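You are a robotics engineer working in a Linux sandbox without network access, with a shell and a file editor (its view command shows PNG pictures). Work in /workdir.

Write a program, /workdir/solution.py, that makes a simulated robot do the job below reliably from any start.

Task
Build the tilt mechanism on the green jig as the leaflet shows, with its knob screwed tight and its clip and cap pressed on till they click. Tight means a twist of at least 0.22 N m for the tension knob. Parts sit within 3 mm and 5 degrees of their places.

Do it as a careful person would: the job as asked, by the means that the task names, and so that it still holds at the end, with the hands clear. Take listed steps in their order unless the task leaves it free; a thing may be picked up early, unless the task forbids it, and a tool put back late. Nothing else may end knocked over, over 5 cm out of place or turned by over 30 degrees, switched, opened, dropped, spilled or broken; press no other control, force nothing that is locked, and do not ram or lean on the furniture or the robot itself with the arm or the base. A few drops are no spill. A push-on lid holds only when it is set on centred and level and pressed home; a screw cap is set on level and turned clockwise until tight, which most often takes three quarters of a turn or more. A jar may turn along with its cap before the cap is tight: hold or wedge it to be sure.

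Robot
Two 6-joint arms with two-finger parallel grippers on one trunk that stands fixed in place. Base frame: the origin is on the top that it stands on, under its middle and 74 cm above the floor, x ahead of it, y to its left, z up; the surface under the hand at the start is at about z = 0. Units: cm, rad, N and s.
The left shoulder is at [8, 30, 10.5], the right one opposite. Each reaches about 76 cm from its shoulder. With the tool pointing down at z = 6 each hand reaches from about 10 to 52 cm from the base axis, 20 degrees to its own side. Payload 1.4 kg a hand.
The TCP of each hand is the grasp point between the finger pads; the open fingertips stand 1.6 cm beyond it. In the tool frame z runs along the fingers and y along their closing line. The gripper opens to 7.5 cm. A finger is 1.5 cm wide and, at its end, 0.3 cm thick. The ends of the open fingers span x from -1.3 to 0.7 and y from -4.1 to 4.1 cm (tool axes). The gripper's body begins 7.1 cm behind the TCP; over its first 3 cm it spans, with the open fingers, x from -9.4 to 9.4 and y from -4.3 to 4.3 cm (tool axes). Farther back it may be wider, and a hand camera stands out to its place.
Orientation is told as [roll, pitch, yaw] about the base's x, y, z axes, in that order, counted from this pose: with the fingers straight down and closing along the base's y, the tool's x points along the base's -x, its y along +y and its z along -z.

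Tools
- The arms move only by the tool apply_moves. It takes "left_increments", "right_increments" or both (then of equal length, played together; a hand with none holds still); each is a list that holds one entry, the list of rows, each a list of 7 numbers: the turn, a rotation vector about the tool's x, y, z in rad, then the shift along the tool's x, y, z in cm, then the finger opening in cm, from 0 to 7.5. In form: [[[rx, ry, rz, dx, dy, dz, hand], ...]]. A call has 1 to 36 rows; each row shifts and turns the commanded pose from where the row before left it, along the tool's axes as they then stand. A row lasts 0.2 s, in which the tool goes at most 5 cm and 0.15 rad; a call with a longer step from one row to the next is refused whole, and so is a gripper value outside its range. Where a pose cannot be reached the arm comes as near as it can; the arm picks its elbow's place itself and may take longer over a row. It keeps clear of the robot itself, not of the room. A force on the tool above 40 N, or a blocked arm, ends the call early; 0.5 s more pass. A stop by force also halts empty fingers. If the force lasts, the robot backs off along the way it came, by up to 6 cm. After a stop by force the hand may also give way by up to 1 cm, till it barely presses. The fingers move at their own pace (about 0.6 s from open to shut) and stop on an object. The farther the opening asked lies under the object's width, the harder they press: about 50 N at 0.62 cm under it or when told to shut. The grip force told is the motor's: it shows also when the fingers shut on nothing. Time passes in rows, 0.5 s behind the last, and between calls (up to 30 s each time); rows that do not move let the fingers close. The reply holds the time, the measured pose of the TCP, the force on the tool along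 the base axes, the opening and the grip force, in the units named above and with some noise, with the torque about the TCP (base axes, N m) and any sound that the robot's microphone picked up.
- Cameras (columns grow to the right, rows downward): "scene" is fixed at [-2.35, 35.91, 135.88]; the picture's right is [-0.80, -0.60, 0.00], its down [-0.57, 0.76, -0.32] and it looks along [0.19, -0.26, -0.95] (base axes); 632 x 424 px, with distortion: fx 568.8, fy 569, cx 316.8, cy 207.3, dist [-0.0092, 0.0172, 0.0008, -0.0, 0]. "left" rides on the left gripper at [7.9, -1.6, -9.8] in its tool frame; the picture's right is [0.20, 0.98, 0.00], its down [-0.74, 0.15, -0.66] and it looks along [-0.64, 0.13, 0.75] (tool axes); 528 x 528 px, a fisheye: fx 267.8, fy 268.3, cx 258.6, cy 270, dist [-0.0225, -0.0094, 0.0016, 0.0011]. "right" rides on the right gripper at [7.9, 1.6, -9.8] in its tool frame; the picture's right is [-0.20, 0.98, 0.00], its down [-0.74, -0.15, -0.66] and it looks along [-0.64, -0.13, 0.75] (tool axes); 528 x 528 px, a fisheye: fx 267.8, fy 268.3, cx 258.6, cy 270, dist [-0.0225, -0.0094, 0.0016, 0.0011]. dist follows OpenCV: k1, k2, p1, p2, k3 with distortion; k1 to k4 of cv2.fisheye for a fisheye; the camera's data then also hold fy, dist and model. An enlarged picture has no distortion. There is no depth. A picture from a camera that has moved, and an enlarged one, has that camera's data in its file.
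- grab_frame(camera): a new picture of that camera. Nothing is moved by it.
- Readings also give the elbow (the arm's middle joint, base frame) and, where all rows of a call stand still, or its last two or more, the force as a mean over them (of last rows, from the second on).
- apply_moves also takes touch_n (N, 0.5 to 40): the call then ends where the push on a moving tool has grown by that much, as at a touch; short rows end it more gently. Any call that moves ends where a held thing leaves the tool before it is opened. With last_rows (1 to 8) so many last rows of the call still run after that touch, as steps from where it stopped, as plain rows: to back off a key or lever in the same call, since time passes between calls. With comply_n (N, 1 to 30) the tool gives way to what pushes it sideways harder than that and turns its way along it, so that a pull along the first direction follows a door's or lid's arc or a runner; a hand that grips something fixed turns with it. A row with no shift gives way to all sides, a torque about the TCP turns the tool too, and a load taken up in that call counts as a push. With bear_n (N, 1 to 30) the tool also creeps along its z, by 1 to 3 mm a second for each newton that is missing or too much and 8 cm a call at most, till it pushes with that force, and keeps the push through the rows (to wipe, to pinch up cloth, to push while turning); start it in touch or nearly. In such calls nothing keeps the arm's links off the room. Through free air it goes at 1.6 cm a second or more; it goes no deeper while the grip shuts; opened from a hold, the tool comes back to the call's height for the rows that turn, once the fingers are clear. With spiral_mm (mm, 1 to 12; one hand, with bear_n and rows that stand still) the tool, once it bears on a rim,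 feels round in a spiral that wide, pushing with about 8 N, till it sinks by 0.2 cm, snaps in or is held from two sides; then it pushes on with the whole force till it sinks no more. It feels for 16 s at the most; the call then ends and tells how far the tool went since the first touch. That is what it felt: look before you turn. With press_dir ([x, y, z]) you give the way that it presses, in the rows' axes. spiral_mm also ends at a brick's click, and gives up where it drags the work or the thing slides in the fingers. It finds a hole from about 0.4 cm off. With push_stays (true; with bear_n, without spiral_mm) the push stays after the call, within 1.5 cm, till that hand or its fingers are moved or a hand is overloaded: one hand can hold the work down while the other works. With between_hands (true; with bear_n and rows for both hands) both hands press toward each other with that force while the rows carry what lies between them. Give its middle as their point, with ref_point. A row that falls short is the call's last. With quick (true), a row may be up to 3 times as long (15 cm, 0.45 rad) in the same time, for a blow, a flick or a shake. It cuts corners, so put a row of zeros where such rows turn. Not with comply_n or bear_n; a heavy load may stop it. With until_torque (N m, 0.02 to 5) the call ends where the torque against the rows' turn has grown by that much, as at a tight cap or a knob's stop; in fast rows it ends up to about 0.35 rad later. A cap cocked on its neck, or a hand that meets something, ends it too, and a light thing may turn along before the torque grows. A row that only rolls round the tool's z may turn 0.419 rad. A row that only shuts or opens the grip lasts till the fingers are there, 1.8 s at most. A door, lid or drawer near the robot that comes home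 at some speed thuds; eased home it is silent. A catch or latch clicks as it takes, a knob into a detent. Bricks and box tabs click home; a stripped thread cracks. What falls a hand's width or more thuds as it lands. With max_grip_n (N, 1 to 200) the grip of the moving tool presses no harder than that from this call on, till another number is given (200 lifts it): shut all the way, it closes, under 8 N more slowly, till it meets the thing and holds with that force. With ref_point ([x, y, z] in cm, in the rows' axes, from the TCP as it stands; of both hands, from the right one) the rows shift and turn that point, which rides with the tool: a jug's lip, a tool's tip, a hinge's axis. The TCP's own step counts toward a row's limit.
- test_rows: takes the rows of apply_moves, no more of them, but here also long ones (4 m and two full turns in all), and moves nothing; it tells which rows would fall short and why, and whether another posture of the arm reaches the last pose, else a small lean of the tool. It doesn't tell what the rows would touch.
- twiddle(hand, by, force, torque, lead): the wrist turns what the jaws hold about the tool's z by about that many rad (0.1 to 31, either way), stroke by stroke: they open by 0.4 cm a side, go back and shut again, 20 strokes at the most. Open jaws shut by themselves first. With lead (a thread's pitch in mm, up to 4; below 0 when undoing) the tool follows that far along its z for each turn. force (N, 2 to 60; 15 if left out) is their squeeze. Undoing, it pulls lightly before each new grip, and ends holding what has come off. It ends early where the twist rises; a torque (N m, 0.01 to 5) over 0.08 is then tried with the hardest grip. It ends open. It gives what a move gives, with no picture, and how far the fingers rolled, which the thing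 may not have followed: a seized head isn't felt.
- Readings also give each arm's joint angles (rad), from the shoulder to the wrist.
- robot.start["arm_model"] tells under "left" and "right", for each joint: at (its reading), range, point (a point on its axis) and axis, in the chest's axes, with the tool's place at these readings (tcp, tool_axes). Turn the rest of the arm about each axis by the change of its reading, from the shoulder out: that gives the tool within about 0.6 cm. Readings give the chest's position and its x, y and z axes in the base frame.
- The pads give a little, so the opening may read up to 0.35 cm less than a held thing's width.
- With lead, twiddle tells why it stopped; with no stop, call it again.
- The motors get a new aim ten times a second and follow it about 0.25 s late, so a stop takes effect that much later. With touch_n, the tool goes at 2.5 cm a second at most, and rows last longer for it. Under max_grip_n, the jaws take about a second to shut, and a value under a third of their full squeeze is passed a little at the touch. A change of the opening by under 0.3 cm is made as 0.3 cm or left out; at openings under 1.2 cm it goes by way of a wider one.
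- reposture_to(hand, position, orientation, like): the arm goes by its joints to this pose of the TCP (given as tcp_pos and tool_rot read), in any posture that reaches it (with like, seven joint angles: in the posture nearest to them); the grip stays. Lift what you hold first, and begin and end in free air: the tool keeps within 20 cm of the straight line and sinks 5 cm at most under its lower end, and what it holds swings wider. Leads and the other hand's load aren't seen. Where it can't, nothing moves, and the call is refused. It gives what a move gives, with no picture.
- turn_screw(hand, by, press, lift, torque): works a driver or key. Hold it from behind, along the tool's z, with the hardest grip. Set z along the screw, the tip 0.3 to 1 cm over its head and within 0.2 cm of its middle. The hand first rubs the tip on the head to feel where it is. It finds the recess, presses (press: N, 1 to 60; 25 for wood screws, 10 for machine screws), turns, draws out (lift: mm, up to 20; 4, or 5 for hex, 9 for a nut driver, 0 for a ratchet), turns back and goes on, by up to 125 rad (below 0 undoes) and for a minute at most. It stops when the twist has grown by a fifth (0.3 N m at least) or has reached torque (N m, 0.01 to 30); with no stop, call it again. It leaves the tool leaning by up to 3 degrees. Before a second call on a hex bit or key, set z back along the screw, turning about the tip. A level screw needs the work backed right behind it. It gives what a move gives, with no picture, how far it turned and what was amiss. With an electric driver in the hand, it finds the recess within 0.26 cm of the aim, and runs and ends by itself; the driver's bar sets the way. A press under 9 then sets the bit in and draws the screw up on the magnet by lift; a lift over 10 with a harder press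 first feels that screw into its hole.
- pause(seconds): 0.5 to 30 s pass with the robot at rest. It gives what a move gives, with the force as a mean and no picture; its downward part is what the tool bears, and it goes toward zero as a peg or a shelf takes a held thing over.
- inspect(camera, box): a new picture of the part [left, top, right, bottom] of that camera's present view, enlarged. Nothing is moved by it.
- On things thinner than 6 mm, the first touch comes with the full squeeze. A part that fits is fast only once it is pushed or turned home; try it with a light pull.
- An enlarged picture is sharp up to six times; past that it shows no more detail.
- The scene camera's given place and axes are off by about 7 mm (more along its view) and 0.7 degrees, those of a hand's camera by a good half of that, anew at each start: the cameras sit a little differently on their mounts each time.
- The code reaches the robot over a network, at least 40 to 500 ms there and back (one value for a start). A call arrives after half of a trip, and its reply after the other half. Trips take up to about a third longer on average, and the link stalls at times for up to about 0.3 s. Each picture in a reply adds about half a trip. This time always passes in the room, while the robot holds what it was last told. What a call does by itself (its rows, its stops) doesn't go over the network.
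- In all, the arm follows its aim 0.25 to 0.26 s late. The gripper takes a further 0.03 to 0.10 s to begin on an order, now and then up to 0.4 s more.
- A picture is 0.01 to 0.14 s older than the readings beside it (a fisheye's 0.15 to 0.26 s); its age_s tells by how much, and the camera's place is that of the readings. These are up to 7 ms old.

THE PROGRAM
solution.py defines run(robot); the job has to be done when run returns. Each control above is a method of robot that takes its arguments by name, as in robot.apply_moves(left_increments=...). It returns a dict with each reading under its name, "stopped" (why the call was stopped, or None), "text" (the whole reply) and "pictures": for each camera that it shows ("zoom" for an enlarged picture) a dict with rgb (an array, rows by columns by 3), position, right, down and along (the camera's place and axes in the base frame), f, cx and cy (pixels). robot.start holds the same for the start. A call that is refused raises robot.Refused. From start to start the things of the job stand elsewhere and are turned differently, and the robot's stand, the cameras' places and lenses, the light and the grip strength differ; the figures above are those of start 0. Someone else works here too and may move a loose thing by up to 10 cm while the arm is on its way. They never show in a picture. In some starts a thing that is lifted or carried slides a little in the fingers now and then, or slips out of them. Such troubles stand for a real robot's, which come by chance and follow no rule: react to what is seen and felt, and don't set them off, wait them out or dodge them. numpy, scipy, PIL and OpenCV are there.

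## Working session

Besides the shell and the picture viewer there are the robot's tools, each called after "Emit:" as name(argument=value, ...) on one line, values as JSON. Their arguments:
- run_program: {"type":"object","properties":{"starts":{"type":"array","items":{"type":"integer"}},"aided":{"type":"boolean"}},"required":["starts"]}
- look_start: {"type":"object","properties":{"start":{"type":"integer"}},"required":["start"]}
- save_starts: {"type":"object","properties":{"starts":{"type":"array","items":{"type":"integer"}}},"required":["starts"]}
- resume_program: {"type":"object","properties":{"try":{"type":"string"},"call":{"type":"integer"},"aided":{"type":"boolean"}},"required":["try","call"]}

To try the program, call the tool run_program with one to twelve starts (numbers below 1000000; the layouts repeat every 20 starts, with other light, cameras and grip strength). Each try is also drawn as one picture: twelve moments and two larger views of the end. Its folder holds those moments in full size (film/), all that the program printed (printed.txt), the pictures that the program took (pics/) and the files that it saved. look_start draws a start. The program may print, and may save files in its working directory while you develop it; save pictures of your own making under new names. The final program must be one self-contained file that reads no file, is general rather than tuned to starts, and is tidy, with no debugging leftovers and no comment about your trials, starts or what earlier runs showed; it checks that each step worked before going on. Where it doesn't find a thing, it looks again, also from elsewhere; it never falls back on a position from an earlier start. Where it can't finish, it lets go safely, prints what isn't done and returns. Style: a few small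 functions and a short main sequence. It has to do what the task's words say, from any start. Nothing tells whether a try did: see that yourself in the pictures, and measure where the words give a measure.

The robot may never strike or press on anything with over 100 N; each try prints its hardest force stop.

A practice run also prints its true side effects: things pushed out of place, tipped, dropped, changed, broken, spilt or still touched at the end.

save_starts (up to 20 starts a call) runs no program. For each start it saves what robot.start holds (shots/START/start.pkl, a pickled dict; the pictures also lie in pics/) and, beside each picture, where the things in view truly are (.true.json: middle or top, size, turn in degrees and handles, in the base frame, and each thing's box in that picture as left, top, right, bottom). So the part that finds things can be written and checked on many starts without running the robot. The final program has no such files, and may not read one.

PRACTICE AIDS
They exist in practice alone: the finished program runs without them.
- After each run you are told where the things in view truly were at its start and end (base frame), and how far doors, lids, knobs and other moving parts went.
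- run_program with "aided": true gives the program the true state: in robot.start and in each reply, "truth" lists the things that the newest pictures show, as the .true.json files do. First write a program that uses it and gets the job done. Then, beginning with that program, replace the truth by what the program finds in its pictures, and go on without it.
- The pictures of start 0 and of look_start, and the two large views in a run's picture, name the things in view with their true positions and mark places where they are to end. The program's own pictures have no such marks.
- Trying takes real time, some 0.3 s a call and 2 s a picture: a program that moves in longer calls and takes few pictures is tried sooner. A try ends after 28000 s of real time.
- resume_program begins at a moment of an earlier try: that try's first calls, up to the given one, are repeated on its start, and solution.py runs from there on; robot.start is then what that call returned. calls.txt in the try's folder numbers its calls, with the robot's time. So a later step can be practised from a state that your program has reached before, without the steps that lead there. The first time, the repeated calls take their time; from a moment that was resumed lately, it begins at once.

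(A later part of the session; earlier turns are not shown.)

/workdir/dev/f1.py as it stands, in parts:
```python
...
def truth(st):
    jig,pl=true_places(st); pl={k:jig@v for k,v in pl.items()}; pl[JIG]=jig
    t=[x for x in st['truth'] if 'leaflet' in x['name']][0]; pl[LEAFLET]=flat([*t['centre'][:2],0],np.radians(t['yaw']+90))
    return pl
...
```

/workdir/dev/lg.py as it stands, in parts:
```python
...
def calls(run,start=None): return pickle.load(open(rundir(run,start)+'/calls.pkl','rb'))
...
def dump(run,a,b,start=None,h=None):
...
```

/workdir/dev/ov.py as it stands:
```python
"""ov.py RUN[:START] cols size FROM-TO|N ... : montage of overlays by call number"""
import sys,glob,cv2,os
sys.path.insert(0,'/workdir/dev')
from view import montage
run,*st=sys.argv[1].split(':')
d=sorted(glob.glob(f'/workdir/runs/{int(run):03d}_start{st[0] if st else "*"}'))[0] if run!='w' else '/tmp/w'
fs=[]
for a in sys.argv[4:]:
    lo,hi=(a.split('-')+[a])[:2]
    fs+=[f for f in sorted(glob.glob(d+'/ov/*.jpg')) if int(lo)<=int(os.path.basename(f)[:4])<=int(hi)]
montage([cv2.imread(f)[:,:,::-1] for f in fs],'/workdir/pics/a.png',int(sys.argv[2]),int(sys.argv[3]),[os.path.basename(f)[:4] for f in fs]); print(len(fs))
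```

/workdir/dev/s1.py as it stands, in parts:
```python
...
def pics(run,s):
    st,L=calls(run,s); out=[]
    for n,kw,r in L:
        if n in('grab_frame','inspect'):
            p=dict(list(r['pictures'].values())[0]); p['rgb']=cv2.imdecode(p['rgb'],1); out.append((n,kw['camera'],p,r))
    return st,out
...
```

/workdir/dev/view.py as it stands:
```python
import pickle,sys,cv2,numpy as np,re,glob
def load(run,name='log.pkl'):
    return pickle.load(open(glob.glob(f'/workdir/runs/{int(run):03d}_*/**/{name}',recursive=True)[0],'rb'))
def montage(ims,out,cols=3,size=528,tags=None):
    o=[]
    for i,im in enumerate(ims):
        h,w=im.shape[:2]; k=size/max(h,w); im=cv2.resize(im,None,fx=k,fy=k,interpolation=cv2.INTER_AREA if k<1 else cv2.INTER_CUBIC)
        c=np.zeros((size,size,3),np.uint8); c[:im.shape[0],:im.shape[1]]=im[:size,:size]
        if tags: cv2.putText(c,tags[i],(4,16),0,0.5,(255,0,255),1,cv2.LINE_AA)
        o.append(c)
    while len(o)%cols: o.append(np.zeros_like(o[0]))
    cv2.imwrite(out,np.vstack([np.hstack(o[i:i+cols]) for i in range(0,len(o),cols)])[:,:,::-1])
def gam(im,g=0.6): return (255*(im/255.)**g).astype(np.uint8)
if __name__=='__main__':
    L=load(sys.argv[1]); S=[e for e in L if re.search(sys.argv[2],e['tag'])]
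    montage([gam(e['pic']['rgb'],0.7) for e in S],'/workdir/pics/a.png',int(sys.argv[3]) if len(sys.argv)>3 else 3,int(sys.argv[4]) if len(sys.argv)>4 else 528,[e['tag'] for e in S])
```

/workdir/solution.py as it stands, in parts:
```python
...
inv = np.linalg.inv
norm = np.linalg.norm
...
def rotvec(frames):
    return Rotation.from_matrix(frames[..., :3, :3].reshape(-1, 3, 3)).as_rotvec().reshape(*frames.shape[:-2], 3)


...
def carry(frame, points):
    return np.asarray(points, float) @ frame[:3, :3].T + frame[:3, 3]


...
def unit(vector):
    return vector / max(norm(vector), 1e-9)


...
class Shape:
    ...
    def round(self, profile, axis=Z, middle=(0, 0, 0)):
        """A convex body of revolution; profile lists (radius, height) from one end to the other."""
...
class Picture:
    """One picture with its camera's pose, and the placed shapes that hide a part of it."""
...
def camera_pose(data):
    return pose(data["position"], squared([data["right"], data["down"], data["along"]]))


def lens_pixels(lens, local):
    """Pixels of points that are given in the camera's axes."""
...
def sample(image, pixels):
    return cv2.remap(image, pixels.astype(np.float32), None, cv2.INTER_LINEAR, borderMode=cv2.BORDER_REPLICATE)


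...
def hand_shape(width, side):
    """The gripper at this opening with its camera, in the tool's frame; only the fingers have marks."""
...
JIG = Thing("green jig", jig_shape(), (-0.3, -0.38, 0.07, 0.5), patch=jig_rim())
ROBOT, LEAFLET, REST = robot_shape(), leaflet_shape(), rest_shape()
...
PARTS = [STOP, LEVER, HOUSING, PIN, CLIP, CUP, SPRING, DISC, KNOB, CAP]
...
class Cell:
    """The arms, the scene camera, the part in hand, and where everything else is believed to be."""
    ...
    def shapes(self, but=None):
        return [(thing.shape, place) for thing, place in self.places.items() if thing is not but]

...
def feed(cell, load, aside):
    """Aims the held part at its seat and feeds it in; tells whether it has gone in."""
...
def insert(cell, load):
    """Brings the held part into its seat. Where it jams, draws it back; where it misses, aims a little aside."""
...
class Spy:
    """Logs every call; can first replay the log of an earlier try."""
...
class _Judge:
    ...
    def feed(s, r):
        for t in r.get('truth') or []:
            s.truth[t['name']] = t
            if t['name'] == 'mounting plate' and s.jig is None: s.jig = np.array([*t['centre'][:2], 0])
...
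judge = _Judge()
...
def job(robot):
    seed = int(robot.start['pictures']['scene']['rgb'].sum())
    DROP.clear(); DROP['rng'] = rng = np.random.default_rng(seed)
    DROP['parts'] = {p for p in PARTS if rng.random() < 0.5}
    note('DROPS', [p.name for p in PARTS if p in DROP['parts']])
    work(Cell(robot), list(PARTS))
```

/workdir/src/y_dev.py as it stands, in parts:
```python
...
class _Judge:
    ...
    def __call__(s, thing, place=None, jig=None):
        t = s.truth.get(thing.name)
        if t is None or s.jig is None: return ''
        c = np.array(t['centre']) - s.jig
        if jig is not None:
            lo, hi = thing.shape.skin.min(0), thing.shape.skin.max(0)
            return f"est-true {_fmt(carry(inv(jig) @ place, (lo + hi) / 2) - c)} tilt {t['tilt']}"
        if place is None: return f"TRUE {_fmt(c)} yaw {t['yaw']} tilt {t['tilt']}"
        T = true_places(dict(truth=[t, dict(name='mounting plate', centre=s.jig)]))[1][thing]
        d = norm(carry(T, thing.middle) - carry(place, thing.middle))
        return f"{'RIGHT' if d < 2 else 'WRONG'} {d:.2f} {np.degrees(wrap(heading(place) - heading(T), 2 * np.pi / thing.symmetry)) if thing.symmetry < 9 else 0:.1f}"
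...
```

View /workdir/pics/a.png

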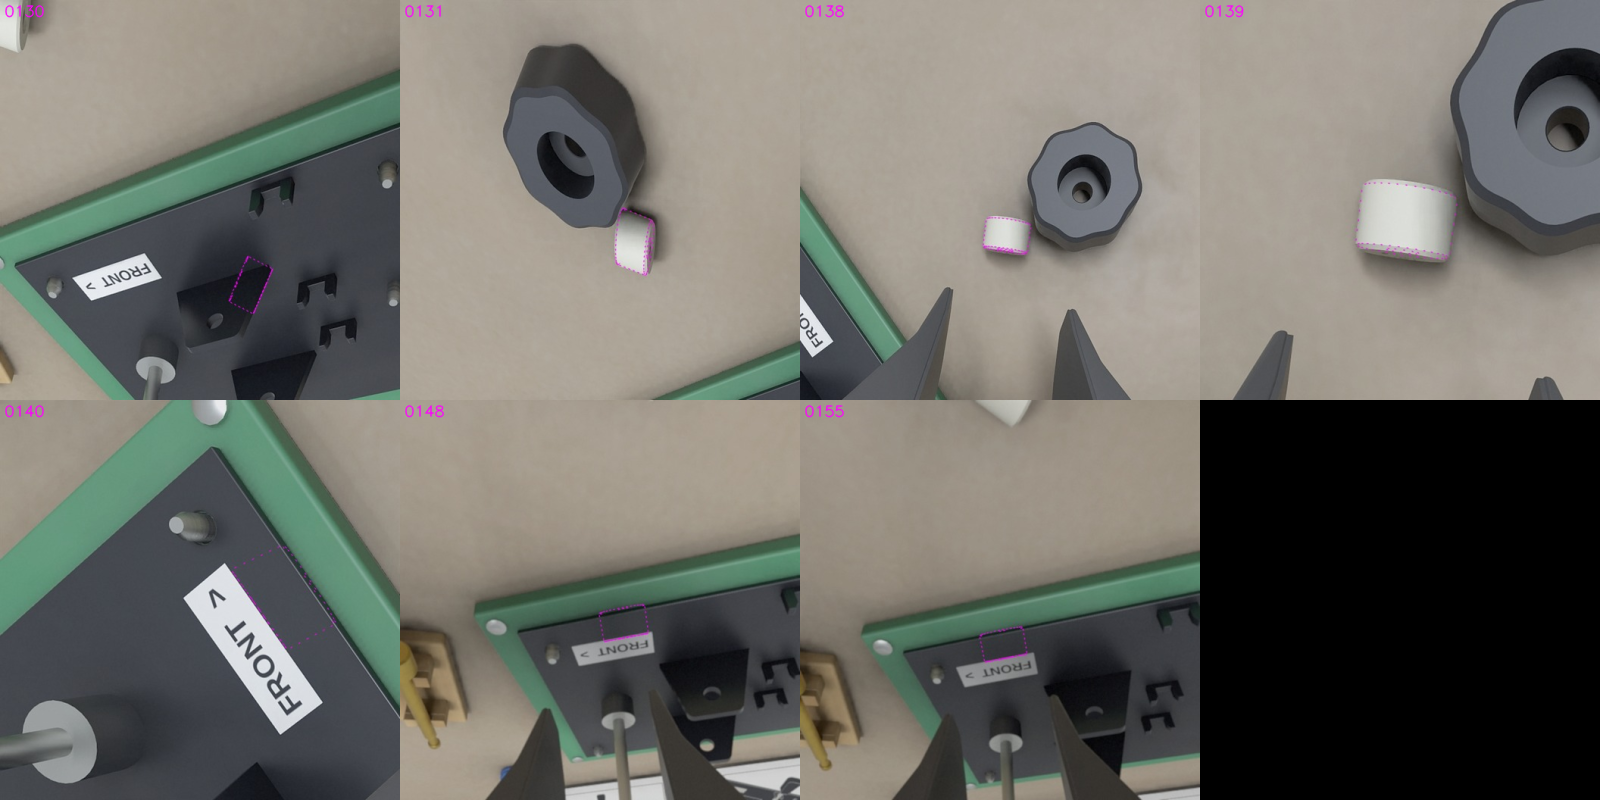

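```bash
cd /workdir; F="TROUBLE\|plan \|DROP\|>>\|real time\| fallen\|hover\| grip \|guess\|TABOO"; for r in 027_start140 027_start141; do echo == $r; awk '/PRACTICE DROP/{p=1} /held/{p=0} p' runs/$r/notes.txt | grep "$F" | sed 's/\[0.00 0.00 0.00\]//; s/tension //; s/est-true/e/' | cut -c1-130 | head -75; done
```

```text
== 027_start140
 173 PRACTICE DROP at row 4 of 18
 174 TROUBLE the height lever has slipped out of the fingers
 182 fallen height lever left 0.72 160.88 0 e [-0.49 -0.01 0.12] tilt 0 est tilt 0.05
 182 guess height lever 0.51 [-6.99 28.08 0.00]
 183 fallen height lever left 0.61 137.56 0 e [-0.24 0.28 -0.03] tilt 0 est tilt 0.03
 185 plan height lever 1.46 left 2.20 -0.90 0.25 [0.08 4.07 1.30]  goal tilt 0.00 True
 190 fallen height lever left 0.65 156.43 2 e [-0.39 0.12 0.50] tilt 0 est tilt 6.65
 190 guess height lever 0.51 [-6.99 28.08 0.00]
 191 fallen height lever left 0.72 172.63 0 e [-0.22 0.09 -0.25] tilt 0 est tilt 0.04
 191 guess height lever 0.27 [-20.98 45.99 0.00]
 193 fallen height lever left 0.43 30.81 0 e [-7.36 9.86 0.07] tilt 0 est tilt 0.03
 193 hover [-0.04 -0.07 -0.70 0.22 0.06 -0.36]
 213 grip 2.15 50.00 [-2.10 5.10 22.00] [-0.00 0.00 2.05]
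 376 PRACTICE DROP at row 9 of 11
 377 TROUBLE the pivot pin has slipped out of the fingers
 385 fallen pivot pin right 0.63 70.69 2 e [3.52 -4.21 0.17] tilt 82 est tilt 17.69
 385 guess pivot pin 0.61 [-11.24 -0.02 0.88]
 386 fallen pivot pin right 0.62 119.29 2 e [-0.05 0.28 -0.16] tilt 82 est tilt 9.12
 386 guess pivot pin 0.31 [-1.17 0.74 0.88]
 387 fallen pivot pin right 0.56 54.73 2 e [2.03 -0.22 0.88] tilt 82 est tilt 30.35
 389 plan pivot pin 28.13 right 0.80 1.84 0.55 [-18.00 -16.95 0.88]  goal tilt 0.06 False
 394 fallen pivot pin right 0.52 84.44 2 e [-0.89 -3.23 -0.28] tilt 82 est tilt 20.28
 394 guess pivot pin 0.48 [-12.24 -0.03 0.88]
 395 fallen pivot pin right 0.82 143.19 2 e [-0.58 0.43 -0.46] tilt 82 est tilt 4.54
 395 hover [-12.09 9.03 -102.50 -7.92 7.31 0.06]
 397 plan pivot pin 12.12 right 1.80 0.04 0.45 [-19.84 9.84 0.88]  goal tilt 0.06 False
 402 fallen pivot pin right 0.71 129.95 2 e [0.20 0.30 -0.40] tilt 82 est tilt 5.69
 402 guess pivot pin 0.50 [-9.94 0.05 0.88]
 403 fallen pivot pin right 0.75 136.72 2 e [0.27 0.29 -0.42] tilt 82 est tilt 5.32
 403 hover [0.04 -0.77 -2.43 0.85 -0.01 -0.00]
 413 grip 1.68 49.50 [1.80 3.60 1.60] [-0.89 -0.00 1.43]
 423 plan pivot pin 8.66 right 1.80 2.36 0.45 [-3.30 -0.47 4.00]  goal tilt 0.00 True
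 428 fallen pivot pin right 0.81 148.34 1 e [0.08 0.43 -0.03] tilt 93 est tilt 3.73
 428 hover [-0.05 -0.05 -0.34 -0.04 0.21 -0.00]
 438 grip 1.68 50.20 [1.50 2.40 0.50] [-0.93 -0.00 1.42]
 565 PRACTICE DROP at row 5 of 13
 566 TROUBLE the spring cup has slipped out of the fingers
 573 fallen spring cup right 0.77 72.35 2 e [0.02 -0.09 0.33] tilt 21 est tilt 144.94
 575 plan spring cup 15.76 left 4.20 -1.99 2.15 [-18.40 15.60 2.16]  goal tilt 1.70 False
 582 fallen spring cup left 0.59 114.04 2 e [0.15 -0.28 -0.11] tilt 21 est tilt 18.19
 582 guess spring cup 0.41 [-10.20 -6.29 0.00]
 583 fallen spring cup left 0.81 157.77 2 e [0.09 -0.31 -0.04] tilt 21 est tilt 20.62
 583 hover [141.99 -22.98 53.65 0.50 0.02 -1.37]
 585 plan spring cup 3.03 left 4.20 -0.96 0.05 [-22.00 12.00 0.00]  goal tilt 0.00 False
 590 fallen spring cup left 0.82 96.18 2 e [0.27 5.17 1.56] tilt 21 est tilt 51.42
 590 hover [0.64 72.02 -0.56 -0.48 5.49 1.78]
 592 plan spring cup 4.25 right 4.20 0.22 0.85 [-21.84 11.84 0.76]  goal tilt 0.40 False
 599 fallen spring cup right 0.85 155.00 2 e [-0.05 0.26 -0.01] tilt 21 est tilt 16.37
 599 hover [3.63 -66.90 -4.78 0.29 -4.86 -1.77]
 601 plan spring cup 3.09 left 4.20 -1.02 0.05 [-22.00 12.00 0.00]  goal tilt 0.00 False
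 608 fallen spring cup left 0.80 153.59 2 e [0.25 0.01 -0.08] tilt 21 est tilt 20.61
 608 hover [-3.87 -4.91 -1.51 0.35 -0.29 -0.05]
 619 grip 4.03 49.90 [-1.70 3.50 -0.50] [0.32 -0.00 1.97]
 629 plan spring cup 1.19 right 4.20 1.31 0.35 [0.00 -6.20 5.38]  goal tilt 0.00 True
 636 hover [0.56 0.07 0.00 0.23 0.50 0.40]
 646 grip 4.06 50.70 [-0.20 -0.80 1.80] [0.35 0.00 1.94]
 705 PRACTICE DROP at row 9 of 17
 706 TROUBLE the spring has slipped out of the fingers
 713 fallen spring right 0.86 70.64 0 e [0.10 0.18 -0.07] tilt 0 est tilt 0.10
 715 plan spring 1.12 right 3.40 0.11 0.35 [0.00 -6.20 5.68]  goal tilt 0.00 True
 720 fallen spring right 0.90 74.00 0 e [0.16 0.26 0.06] tilt 0 est tilt 0.09
 720 hover [0.17 0.06 0.00 0.06 0.09 0.12]
 730 grip 3.27 49.80 [-0.90 -2.50 -0.10] [0.78 0.00 2.82]
 842 PRACTICE DROP at row 6 of 12
 843 TROUBLE the knob has slipped out of the fingers
 850 fallen knob right 0.55 69.97 2 e [-12.48 10.35 0.46] tilt 92 est tilt 108.40
 852 plan knob 10.12 right 4.99 1.57 1.15 [-21.59 -8.41 0.96]  goal tilt 0.40 False
 857 fallen knob right 0.74 97.73 2 e [-12.71 10.10 1.10] tilt 92 est tilt 90.53
 857 guess knob 0.24 [4.47 -8.25 0.00]
 858 fallen knob right 0.70 93.44 2 e [-4.39 8.47 1.07] tilt 92 est tilt 150.93
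 858 hover [-13.01 15.02 -89.06 1.26 -1.67 0.18]
 860 plan knob 3.85 right 4.99 -0.01 1.05 [-21.59 -8.41 0.96]  goal tilt 0.40 False
 865 fallen knob right 0.61 70.23 2 e [-9.32 9.67 6.22] tilt 92 est tilt 92.06
 865 hover [1.51 -0.88 88.24 1.95 1.06 5.16]
 867 plan knob 5.69 right 4.99 -1.62 0.55 [-22.00 -8.00 0.00]  goal tilt 0.00 False
== 027_start141
 222 PRACTICE DROP at row 13 of 17
 223 TROUBLE the rocker housing has slipped out of the fingers
 230 fallen rocker housing left 0.75 254.03 2 e [-0.19 0.35 0.44] tilt 26 est tilt 32.42
 232 plan rocker housing 3.80 left 3.73 0.24 0.05 [-14.00 20.00 0.00]  goal tilt 0.00 False
 237 fallen rocker housing left 0.77 279.55 2 e [-0.29 0.16 -0.01] tilt 26 est tilt 25.73
 237 hover [3.07 6.18 0.95 -0.09 -0.10 -1.05]
 246 grip 3.76 52.80 [-1.40 -0.80 -0.20] [-0.01 -10.13 4.52]
 260 plan rocker housing 1.87 left 3.73 -0.00 0.25 [-0.08 -6.15 2.80]  goal tilt 0.00 True
 265 hover [0.39 -0.30 -0.32 0.17 0.38 0.02]
 274 grip 3.76 53.40 [-2.10 -1.50 0.00] [0.84 -10.13 4.59]
 347 PRACTICE DROP at row 6 of 10
 348 TROUBLE the pivot pin has slipped out of the fingers
 356 fallen pivot pin left 0.65 123.25 2 e [-0.22 -0.05 -0.45] tilt 81 est tilt 4.70
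 356 guess pivot pin 0.53 [-11.49 -0.99 0.88]
 357 fallen pivot pin left 0.69 128.49 2 e [-0.24 -0.21 -0.21] tilt 81 est tilt 8.17
 357 guess pivot pin 0.32 [-1.42 -2.31 0.88]
 358 fallen pivot pin left 0.56 51.19 2 e [1.02 -0.02 -0.03] tilt 81 est tilt 13.57
 360 plan pivot pin 11.02 right 1.80 -0.04 0.45 [-22.00 4.95 0.88]  goal tilt 0.06 False
 366 fallen pivot pin right 0.72 133.90 2 e [0.12 -0.03 -0.18] tilt 81 est tilt 8.72
 366 guess pivot pin 0.48 [-9.84 -1.37 0.88]
 367 fallen pivot pin right 0.76 134.98 2 e [0.14 -0.06 -0.40] tilt 81 est tilt 5.73
 367 hover [0.30 2.43 -0.18 0.37 0.15 -0.06]
 378 grip 1.66 53.50 [-1.40 -2.90 0.90] [-0.83 -0.00 1.42]
 390 plan pivot pin 8.47 right 1.80 1.57 0.55 [-3.30 -0.47 4.00]  goal tilt 0.00 True
 395 fallen pivot pin right 0.68 122.33 1 e [0.03 -0.03 -0.05] tilt 93 est tilt 3.72
 395 guess pivot pin 0.30 [-21.89 5.41 0.88]
 396 fallen pivot pin right 0.72 127.77 1 e [0.00 -0.16 0.06] tilt 93 est tilt 3.77
 396 hover [-0.10 0.00 0.14 0.11 0.04 0.08]
 405 grip 1.64 52.90 [-1.10 -4.40 -0.70] [-0.99 -0.01 1.67]
 588 PRACTICE DROP at row 7 of 11
 589 TROUBLE the spring has slipped out of the fingers
 596 fallen spring right 0.12 5.33 2 e [-0.37 12.16 6.50] tilt 90 est tilt 54.25
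 596 guess spring 0.36 [0.47 -19.22 0.00]
 597 fallen spring right 0.68 56.14 2 e [-0.14 -0.02 0.25] tilt 90 est tilt 85.13
 599 plan spring 4.90 left 3.40 -0.61 0.85 [-17.45 -3.45 0.43]  goal tilt 0.40 False
 606 fallen spring left 0.94 77.00 1 e [0.09 0.11 -0.24] tilt 90 est tilt 89.96
 606 hover [-2.34 -4.33 -2.56 0.19 0.04 -0.32]
 608 plan spring 6.39 left 3.40 -0.53 0.95 [-17.45 -3.45 0.43]  goal tilt 0.40 False
 613 fallen spring left 0.91 74.85 1 e [-0.05 -0.09 -0.31] tilt 90 est tilt 90.00
 613 hover [0.02 0.04 0.01 -0.14 -0.20 -0.07]
 615 plan spring 6.11 left 3.40 -0.53 0.95 [-17.45 -3.45 0.43]  goal tilt 0.40 False
 620 fallen spring left 0.91 74.87 1 e [-0.08 -0.14 -0.32] tilt 90 est tilt 89.99
 620 hover [0.01 0.01 0.03 -0.03 -0.04 -0.02]
 622 plan spring 6.08 left 3.40 -0.53 0.95 [-17.45 -3.45 0.43]  goal tilt 0.40 False
 627 fallen spring left 0.92 75.30 1 e [-0.06 -0.13 -0.35] tilt 90 est tilt 89.96
 627 hover [-0.03 -0.05 -0.03 0.02 0.01 -0.02]
 629 plan spring 6.98 left 3.40 -0.53 0.95 [-17.45 -3.45 0.43]  goal tilt 0.40 False
 634 fallen spring left 0.94 76.96 1 e [-0.05 -0.11 -0.31] tilt 90 est tilt 89.99
 634 hover [0.02 0.05 -0.01 0.01 0.02 0.03]
 636 plan spring 6.09 left 3.40 -0.53 0.95 [-17.45 -3.45 0.43]  goal tilt 0.40 False
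 641 fallen spring left 0.96 78.96 1 e [0.02 -0.05 -0.34] tilt 90 est tilt 89.99
 641 hover [0.00 0.00 0.16 0.07 0.06 -0.03]
 641 TROUBLE the spring keeps turning up elsewhere
 644 plan spring 7.04 left 3.40 -0.53 0.95 [-17.45 -3.45 0.43]  goal tilt 0.40 False
 649 fallen spring left 0.95 78.00 1 e [0.10 0.02 -0.41] tilt 90 est tilt 89.96
 649 hover [-0.03 -0.05 0.01 0.09 0.08 -0.06]
 651 plan spring 7.59 left 3.40 -0.44 0.85 [-17.45 -3.45 0.43]  goal tilt 0.40 False
 656 fallen spring left 0.93 76.00 1 e [0.07 -0.16 -0.37] tilt 90 est tilt 89.98
 656 hover [0.01 0.02 -0.28 -0.03 -0.19 0.04]
 658 plan spring 7.28 right 3.40 -0.53 1.05 [-17.45 -4.55 0.43]  goal tilt 0.40 False
 665 fallen spring right 0.91 74.93 1 e [0.04 -0.15 -0.07] tilt 90 est tilt 89.96
 665 hover [-0.01 -0.02 0.10 -0.04 0.02 0.29]
 667 plan spring 5.70 left 3.40 -0.54 0.85 [-17.45 -3.45 0.43]  goal tilt 0.40 False
 674 fallen spring left 0.95 77.97 1 e [0.15 0.05 -0.36] tilt 90 est tilt 89.96
 674 hover [-0.00 0.00 0.32 0.12 0.20 -0.28]
 676 plan spring 7.54 right 3.40 -0.53 0.85 [-17.22 -4.00 0.43]  goal tilt 0.40 False
 683 fallen spring right 0.94 76.97 1 e [0.15 -0.23 -0.04] tilt 90 est tilt 89.88
 683 hover [-0.03 -0.07 -0.79 -0.02 -0.30 0.32]
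 685 plan spring 5.48 left 3.40 -0.55 0.85 [-17.45 -3.45 0.43]  goal tilt 0.40 False
 692 fallen spring left 0.95 77.98 1 e [0.15 0.04 -0.36] tilt 90 est tilt 89.96
 692 hover [0.03 0.06 0.80 0.02 0.29 -0.32]
 692 TROUBLE the spring keeps turning up elsewhere
 695 plan spring 7.55 right 3.40 -0.53 0.85 [-17.22 -4.00 0.43]  goal tilt 0.40 False
 702 fallen spring right 0.93 76.00 1 e [0.11 -0.10 -0.06] tilt 90 est tilt 89.88
 702 hover [-0.03 -0.07 -0.67 -0.06 -0.16 0.30]
```

```bash
cd /workdir; F="TROUBLE\|plan \|DROP\|>>\|real time\| fallen\|hover\| grip \|guess\|TABOO\|sight"; for r in 027_start142; do echo == $r; awk '/PRACTICE DROP/{p=1} /held/{p=0} p' runs/$r/notes.txt | grep "$F" | sed 's/\[0.00 0.00 0.00\]//; s/tension //; s/est-true/e/' | cut -c1-130 | head -75; done;  python3 dev/ov.py 027:140 4 400 850-875 573 590 385 394
```

```text
== 027_start142
 122 PRACTICE DROP at row 5 of 8
 123 TROUBLE the rubber stop has slipped out of the fingers
 131 fallen rubber stop left 0.97 65.00 2 e [0.17 0.20 -0.04] tilt 0 est tilt 0.82
 133 plan rubber stop 1.99 left 2.20 -1.05 0.05 [-18.00 0.00 0.00]  goal tilt 0.00 False
 138 fallen rubber stop left 1.00 63.00 2 e [-0.23 -0.05 -0.05] tilt 0 est tilt 0.33
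 138 hover [-0.45 0.49 -0.00 -0.40 -0.26 -0.01]
 142 sight rubber stop 1.00 62.00 [0.03 0.04 0.00 -0.05 -0.10 -0.16] 1.04
 152 sight rubber stop 0.97 58.42 [-0.10 -0.04 -0.00 -0.03 -0.09 -0.03] 1.01
 157 grip 1.94 14.10 [-2.80 2.60 1.30] [0.10 -0.00 2.13]
 167 plan rubber stop 0.05 left 2.20 -1.05 0.05 [0.00 7.40 1.30]  goal tilt 0.00 True
 172 hover [-0.05 0.03 0.00 -0.09 0.36 0.06]
 175 sight rubber stop 0.97 77.00 [-0.12 -0.13 0.00 0.05 0.07 -0.04] 0.01
 180 sight rubber stop 0.94 74.31 [-0.16 -0.12 0.00 -0.08 -0.09 0.06] 0.07
 183 grip 1.96 15.00 [-1.00 -0.60 0.40] [0.21 -0.00 1.94]
 245 PRACTICE DROP at row 5 of 36
 246 TROUBLE the height lever has slipped out of the fingers
 254 fallen height lever left 0.64 153.87 0 e [-0.25 0.39 0.15] tilt 0 est tilt 0.14
 254 guess height lever 0.46 [-5.68 35.32 0.00]
 255 fallen height lever left 0.72 164.93 0 e [-0.32 0.33 -0.01] tilt 0 est tilt 0.02
 257 plan height lever 3.57 left 2.20 0.72 0.15 [-18.00 8.00 0.00]  goal tilt 0.00 False
 262 fallen height lever left 0.88 215.59 0 e [-0.57 -0.04 0.21] tilt 0 est tilt 3.06
 262 hover [1.99 -2.31 0.13 -0.21 -0.35 -0.07]
 266 sight height lever 0.68 165.29 [-0.14 0.18 -0.57 0.08 -0.08 -0.43] -0.52
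 276 sight height lever 0.71 173.08 [-0.06 0.09 -0.06 0.20 0.24 -0.29] -0.80
 285    >> apply_moves stopped in row 1 (left hand): the force on the tool passed its limit at 40 N (the readings are from after t
 286 grip 3.52 0.00 [0.60 0.80 13.70] [-0.34 -0.00 2.07]
 286 TROUBLE the height lever isn't between the fingers
 294 fallen height lever left 0.66 162.43 0 e [-0.29 0.39 0.15] tilt 0 est tilt 0.12
 294 guess height lever 0.48 [-6.48 35.86 0.00]
 295 fallen height lever left 0.71 165.21 2 e [-0.50 0.26 0.38] tilt 0 est tilt 7.49
 297 plan height lever 4.66 left 0.80 0.71 0.05 [-18.00 0.00 0.00]  goal tilt 0.00 False
 302 fallen height lever left 0.75 165.92 2 e [-0.57 -0.24 0.34] tilt 0 est tilt 8.73
 302 hover [1.59 -1.14 -1.45 -0.14 -0.37 -0.21]
 307 sight height lever 0.39 83.60 [-2.04 0.78 0.18 -0.09 -0.15 -0.18] -0.25
 314 sight height lever 0.58 122.18 [-1.08 0.19 0.50 0.07 0.16 0.01] -0.25
 318 grip 0.68 52.10 [4.50 1.90 3.90] [5.20 -0.00 2.32]
 329 plan height lever 1.36 left 2.20 0.00 0.15 [0.08 4.07 1.30]  goal tilt 0.00 True
 334 guess height lever 0.51 [-17.68 -0.08 0.00]
 335 hover [0.01 0.01 0.23 0.35 0.26 -0.28]
 338 sight height lever 0.63 140.26 [0.02 -0.04 -0.52 -0.07 -0.03 0.01] -0.27
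 349 sight height lever 0.44 193.04 [0.02 -0.02 0.31 -0.12 0.06 -0.05] -0.33
 352 grip 2.13 53.50 [0.50 -2.40 19.70] [0.35 0.00 1.99]
 419 PRACTICE DROP at row 9 of 19
 420 TROUBLE the rocker housing has slipped out of the fingers
 427 fallen rocker housing left 0.64 229.55 2 e [3.32 -8.40 2.84] tilt 7 est tilt 127.75
 427 guess rocker housing 0.65 [-5.73 16.96 0.00]
 428 fallen rocker housing left 0.84 343.88 2 e [-0.13 -0.01 -0.01] tilt 7 est tilt 7.58
 430 plan rocker housing 3.31 left 3.73 1.04 0.05 [-22.00 4.00 0.00]  goal tilt 0.00 False
 435 fallen rocker housing left 0.89 341.34 2 e [-0.29 -0.10 -0.01] tilt 7 est tilt 7.38
 435 hover [0.19 0.12 -0.18 -0.17 -0.10 -0.03]
 438 sight rocker housing 0.90 328.48 [0.33 0.11 -0.01 0.00 -0.11 -0.20] 1.71
 444 sight rocker housing 0.88 316.96 [0.25 0.18 0.14 -0.01 0.08 0.01] 1.71
 446 grip 3.76 53.10 [-0.50 0.20 0.60] [0.05 -10.12 4.59]
 456 plan rocker housing 1.51 left 3.73 0.00 0.45 [-0.08 -6.15 2.80]  goal tilt 0.00 True
 461 hover [0.02 -0.21 0.21 0.29 0.15 0.09]
 464 sight rocker housing 0.88 329.00 [-0.17 -0.23 0.19 0.07 0.02 0.06] 0.16
 474 sight rocker housing 0.91 338.79 [-0.04 -0.17 -0.22 -0.03 -0.00 -0.00] 0.15
 476 grip 3.76 52.80 [0.50 0.40 0.30] [1.72 -10.14 4.32]
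 696 PRACTICE DROP at row 7 of 14
 697 TROUBLE the spring cup has slipped out of the fingers
 704 fallen spring cup right 0.42 37.32 2 e [-2.49 13.20 1.09] tilt 0 est tilt 120.70
 704 guess spring cup 0.48 [-4.81 -5.18 0.00]
 705 fallen spring cup right 0.49 74.24 2 e [-10.11 16.06 2.39] tilt 0 est tilt 62.07
 711 fallen spring cup right 0.47 50.60 2 e [-0.20 13.28 1.15] tilt 0 est tilt 68.67
 711 guess spring cup 0.46 [-5.15 -5.18 0.00]
 712 fallen spring cup right 0.54 68.95 2 e [-8.62 15.80 2.40] tilt 0 est tilt 109.18
 719 fallen spring cup left 0.56 86.21 2 e [-5.87 13.15 2.37] tilt 0 est tilt 122.22
 719 guess spring cup 0.44 [-5.15 -5.84 0.00]
 720 fallen spring cup left 0.77 111.21 2 e [-9.94 17.82 2.44] tilt 0 est tilt 72.35
 722 plan spring cup 14.86 left 4.20 -0.00 1.55 [-22.41 8.41 2.03]  goal tilt 1.57 False
 727 fallen spring cup left 0.64 78.81 2 e [-9.82 17.47 2.26] tilt 0 est tilt 49.94
 727 guess spring cup 0.33 [-5.15 -5.51 0.00]
 728 fallen spring cup left 0.48 41.65 2 e [-8.44 17.91 0.91] tilt 0 est tilt 129.60
 728 hover [0.03 -22.41 -0.11 0.23 -0.35 -0.37]
 730 plan spring cup 4.63 right 4.20 -0.00 1.15 [-18.00 15.78 0.76]  goal tilt 0.40 False
9
```

View /workdir/pics/a.png

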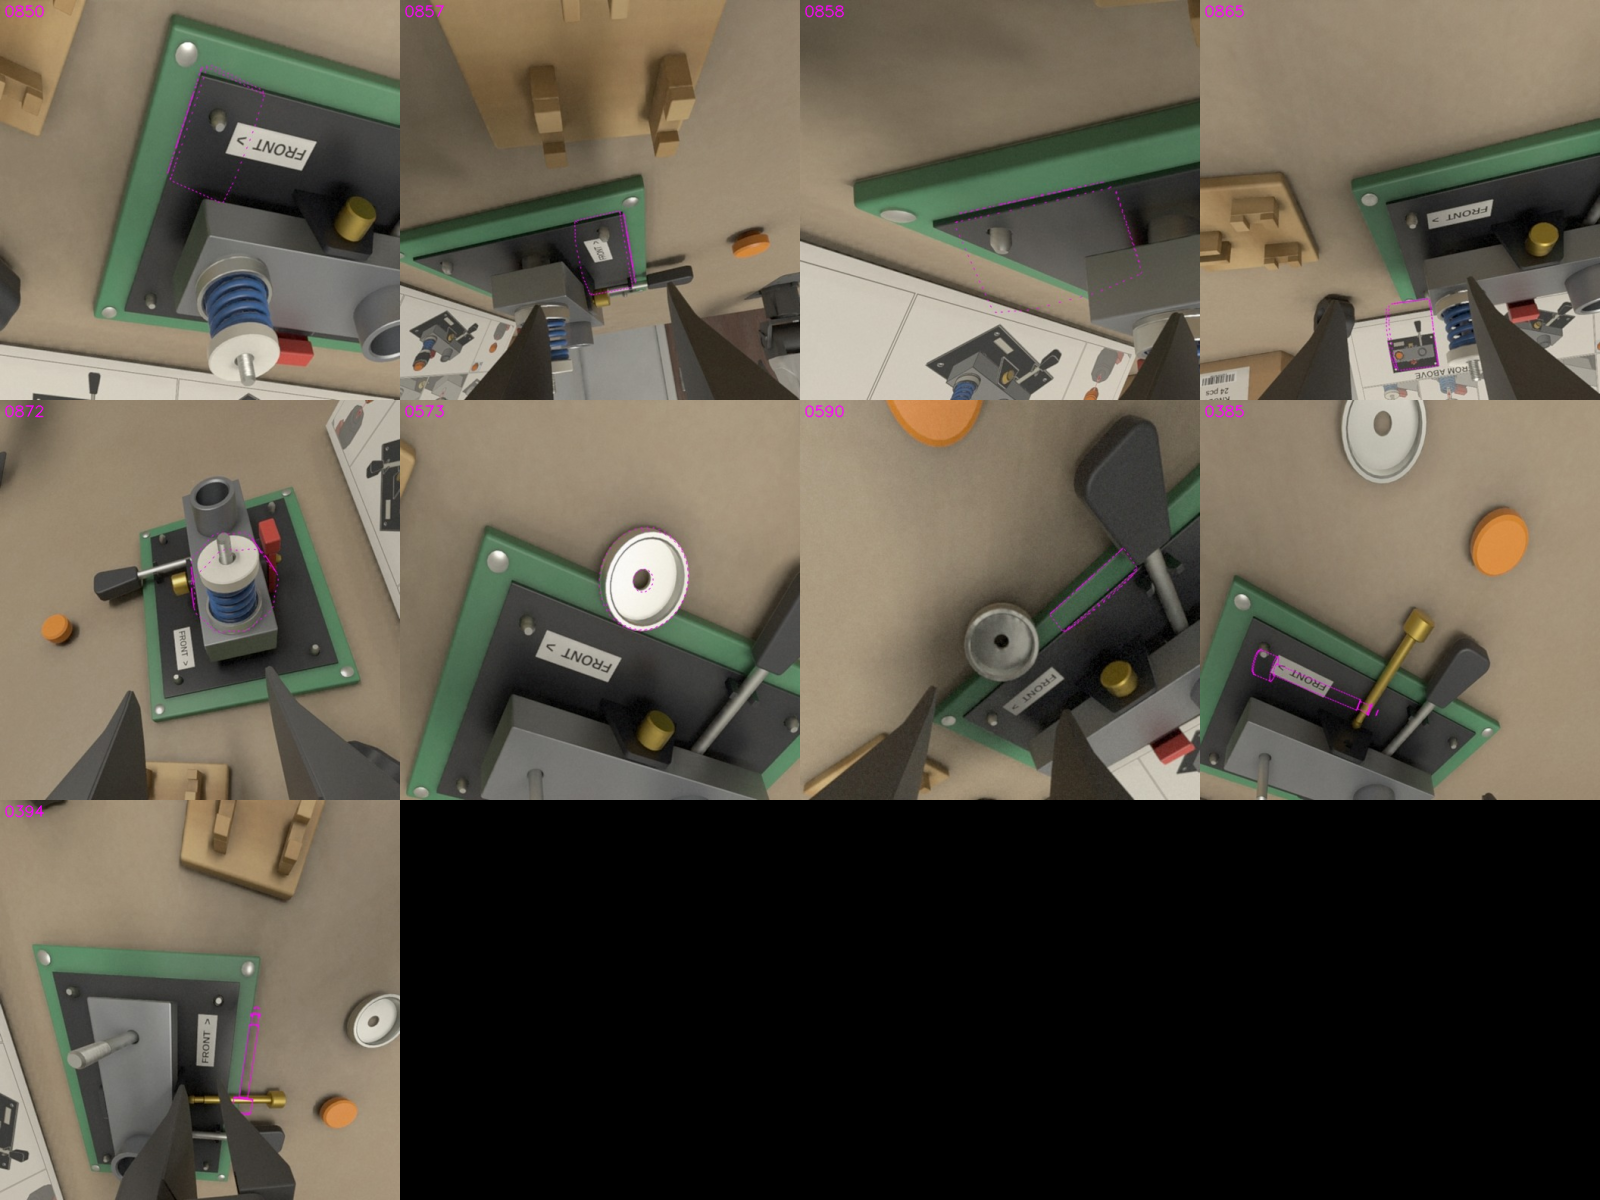

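```bash
cd /workdir; mkdir -p cases; cat > dev/grab.py <<'E'
"""grab.py RUN_DIR : replays a try and saves the inputs of each examine_fallen"""
import sys,os,pickle,importlib.util,numpy as np,cv2
d='/workdir/runs/'+sys.argv[1]; os.makedirs('/tmp/w'+sys.argv[1],exist_ok=True); os.chdir('/tmp/w'+sys.argv[1])
spec=importlib.util.spec_from_file_location('solution',d+'/solution.py'); S=importlib.util.module_from_spec(spec); sys.modules['solution']=S; spec.loader.exec_module(S)
S.show=lambda *a:None; S.checkpoint=lambda *a:None
class R: start=None
spy=S.Spy(R(),d+'/calls.pkl',10**6); S.judge.truth={}; S.judge.jig=None; S.judge.feed(spy.start)
cur={}
old_search=S.search
def search(cell,camera,thing,near=None):
    cur['cell']=cell; cur['near']=near; cur['first']=len(S._LOG)
    return old_search(cell,camera,thing,near)
S.search=search
old_cu=S.close_ups
def cu(*a):
    cur['pics']=old_cu(*a); return cur['pics']
S.close_ups=cu
old=S.examine_fallen
def enc(data): return dict(data,rgb=cv2.imencode('.png',data['rgb'])[1])
def ef(camera,part,guess,reach,known,ob):
    fit=old(camera,part,guess,reach,known,ob); cell=cur['cell']; t=S.judge.truth[part.name]
    whole=next(iter(S._LOG[cur['first']][2]['pictures'].values()))
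    hand=None if camera.name=='scene' else (round(camera.width,1),camera.side,camera.tool)
    pickle.dump(dict(part=part.name,guess=guess,reach=reach,places={k.name:v for k,v in cell.places.items()},base=cell.base,
        leaflet=cell.fixtures.get(S.LEAFLET),rest=cell.fixtures.get(S.REST),pics=[enc(p.data) for p in cur['pics']],whole=whole,cam=cur['pics'][0].pose,hand=hand,
        true=np.array(t['centre'])-S.judge.jig,tilt=t['tilt'],share=fit.share,pose=fit.pose),open(f'/workdir/cases/{sys.argv[1]}_{len(S._LOG):04d}.pkl','wb'))
    n=cur.setdefault(part.name,[0]); n[0]+=1
    if n[0]>22: sys.exit()
    return fit
S.examine_fallen=ef
S.job(spy)
E
(python3 dev/grab.py 027_start140; python3 dev/grab.py 027_start143) > /tmp/g1.log 2>&1 &
(python3 dev/grab.py 027_start141; python3 dev/grab.py 027_start142) > /tmp/g2.log 2>&1 &
for r in runs/02[35]_start*; do grep -h "sight height lever\| grip 2\.[01]" $r/notes.txt | head -3 | awk '{printf "%s ", $NF; if($2=="grip") printf "F%s ", $7}'; echo $r; done; wait; cat /tmp/g?.log | tail; ls cases | wc -l
```

```text
-0.26 2.01] F15.80] 1.03 runs/023_start120
0.10 0.32 2.01] F3.50] runs/023_start121
-0.21 1.94] F0.20] -0.18 runs/023_start122
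-0.15 1.98] F2.50] 1.01 runs/023_start123
-0.42 2.07] F25.60] 1.25 runs/023_start124
-0.55 2.13] F21.00] 1.27 runs/023_start125
-0.12 1.86] F1.60] 0.86 runs/023_start126
-0.26 2.03] F16.20] 1.27 runs/023_start127
-0.32 -0.41 2.09] F4.90] runs/025_start128
2.04] F0.70] runs/025_start129
-0.70 -0.64 1.89] F7.40] runs/025_start130
-0.20 -0.38 2.02] F4.10] runs/025_start131
-0.33 -0.58 2.11] F22.70] runs/025_start132
0.07 0.01 2.05] F9.30] runs/025_start133
-0.38 -0.38 1.97] F2.00] runs/025_start134
-0.17 -0.20 2.05] F15.20] runs/025_start135
-0.23 -0.17 1.96] F6.80] runs/025_start136
runs/025_start137
-0.26 -0.38 2.04] F7.70] runs/025_start138
-0.30 -0.24 1.95] F3.90] runs/025_start139
Still running in the background as job /tmp/bash_jobs.1000/88762b38c14c (pid 7657).
```

```bash
cd /workdir; cat /tmp/g?.log | tail; ls cases | cut -c1-12 | uniq -c; ps aux | grep grab.py | head
```

```text
the rubber stop has slipped out of the fingers
the rubber stop isn't between the fingers
the rubber stop keeps turning up elsewhere
the rubber stop isn't between the fingers
the rocker housing has slipped out of the fingers
the pivot pin has slipped out of the fingers
the tension spring has slipped out of the fingers
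the tension spring keeps turning up elsewhere
the tension spring keeps turning up elsewhere
the tension spring keeps turning up elsewhere
     44 027_start140
     32 027_start141
     25 027_start142
     23 027_start143
agent     8003  0.0  0.0   4320  2676 ?        S    23:15   0:00 grep grab.py
```

```bash
cd /workdir; cat > dev/cs.py <<'E'
import sys,glob,pickle; sys.path.insert(0,'/workdir')
from solution import *
import solution as S
NAMES={t.name:t for t in PARTS+[JIG]}
def dec(d): return dict(d,rgb=cv2.imdecode(d['rgb'],1)) if d['rgb'].ndim<3 else d
class Case:
    def __init__(s,f):
        c=s.c=pickle.load(open(f,'rb')); s.f=f.split('/')[-1][:-4]; s.part=NAMES[c['part']]
        bl=[(hand_shape(*c['hand'][:2]),c['hand'][2])] if c['hand'] else []
        s.pics=[Picture(dec(p),c['cam'],bl) for p in c['pics']]; s.whole=Picture(dec(c['whole']),c['cam'],bl)
        cell=s.cell=Cell.__new__(Cell); cell.base=c['base']; cell.places={NAMES[k]:v for k,v in c['places'].items()}; cell.fixtures={ROBOT:c['base']}
        if c['leaflet'] is not None: cell.fixtures[LEAFLET]=c['leaflet']
        s.known=cell.shapes(s.part)+list(cell.fixtures.items())
        if c['rest'] is not None: cell.fixtures[REST]=c['rest']
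        s.name='hand' if c['hand'] else 'scene'; s.height_error=.4 if c['hand'] else .15
        s.inview=norm(np.cross(unit(carry(c['guess'],s.part.middle)-c['cam'][:3,3]),c['true']-c['cam'][:3,3]))<c['reach']+.5
    def err(s,T):
        lo,hi=s.part.shape.skin.min(0),s.part.shape.skin.max(0); return carry(T,(lo+hi)/2)-s.c['true']
E
cat > dev/t5.py <<'E'
from cs import *
for f in sorted(glob.glob('/workdir/cases/*.pkl'))[::8]:
    k=Case(f); z=k.pics[-1]; g=np.mgrid[40:500:20,40:500:20].reshape(2,-1).T.astype(float); g=g[(g<z.size-5).all(1)]
    loc=np.c_[(g-[z.data['cx'],z.data['cy']])/z.data['f'],np.ones(len(g))]
    # zoom camera may be turned
    cp=inv(camera_pose(k.whole.data))@camera_pose(z.data)
    uv=lens_pixels(k.whole.data,loc@cp[:3,:3].T)
    print(k.f,k.part.name,z.size,np.median(sample(z.tone,g[None])[0]-sample(k.whole.tone,uv[None])[0],axis=0),norm(rotvec(cp)))
E
cd dev; python3 t5.py
```

```text
027_start140_0182 height lever [528 528] [0.03 0.04 0.03] 3.0652323391591206e-05
027_start140_0394 pivot pin [528 528] [-0.05 -0.05 -0.05] 4.959051402366063e-06
027_start140_0590 spring cup [528 528] [-0.06 -0.07 -0.07] 7.027596702155784e-05
027_start140_0865 tension knob [528 528] [0.01 0.01 0.01] 5.326872445295652e-18
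027_start140_0929 tension knob [528 528] [-0. -0. -0.] 4.955986479335726e-05
027_start140_0971 tension knob [528 528] [-0. -0. -0.] 0.000600186146825273
027_start141_0358 pivot pin [528 528] [0.05 0.05 0.05] 0.000550581858481564
027_start141_0613 tension spring [528 528] [0.07 0.07 0.07] 4.746083159712874e-05
027_start141_0674 tension spring [528 528] [0.04 0.04 0.04] 4.262660536796851e-17
027_start141_0747 tension spring [528 528] [0.03 0.02 0.02] 4.9607172014832657e-05
027_start142_0262 height lever [528 528] [0.01 0.01 0.01] 4.996205233331527e-05
027_start142_0705 spring cup [528 528] [0.02 0.02 0.02] 0.0003045988900429614
027_start142_0737 spring cup [528 528] [0.21 0.22 0.22] 0.00041011642200942873
027_start143_0139 rubber stop [528 528] [-0.08 -0.08 -0.08] 0.0002985396823635538
027_start143_0214 rubber stop [528 528] [-0.01 -0.01 -0.01] 4.984384300664765e-05
027_start143_0268 rubber stop [528 528] [0.08 0.08 0.08] 0.00010964631577599983
```

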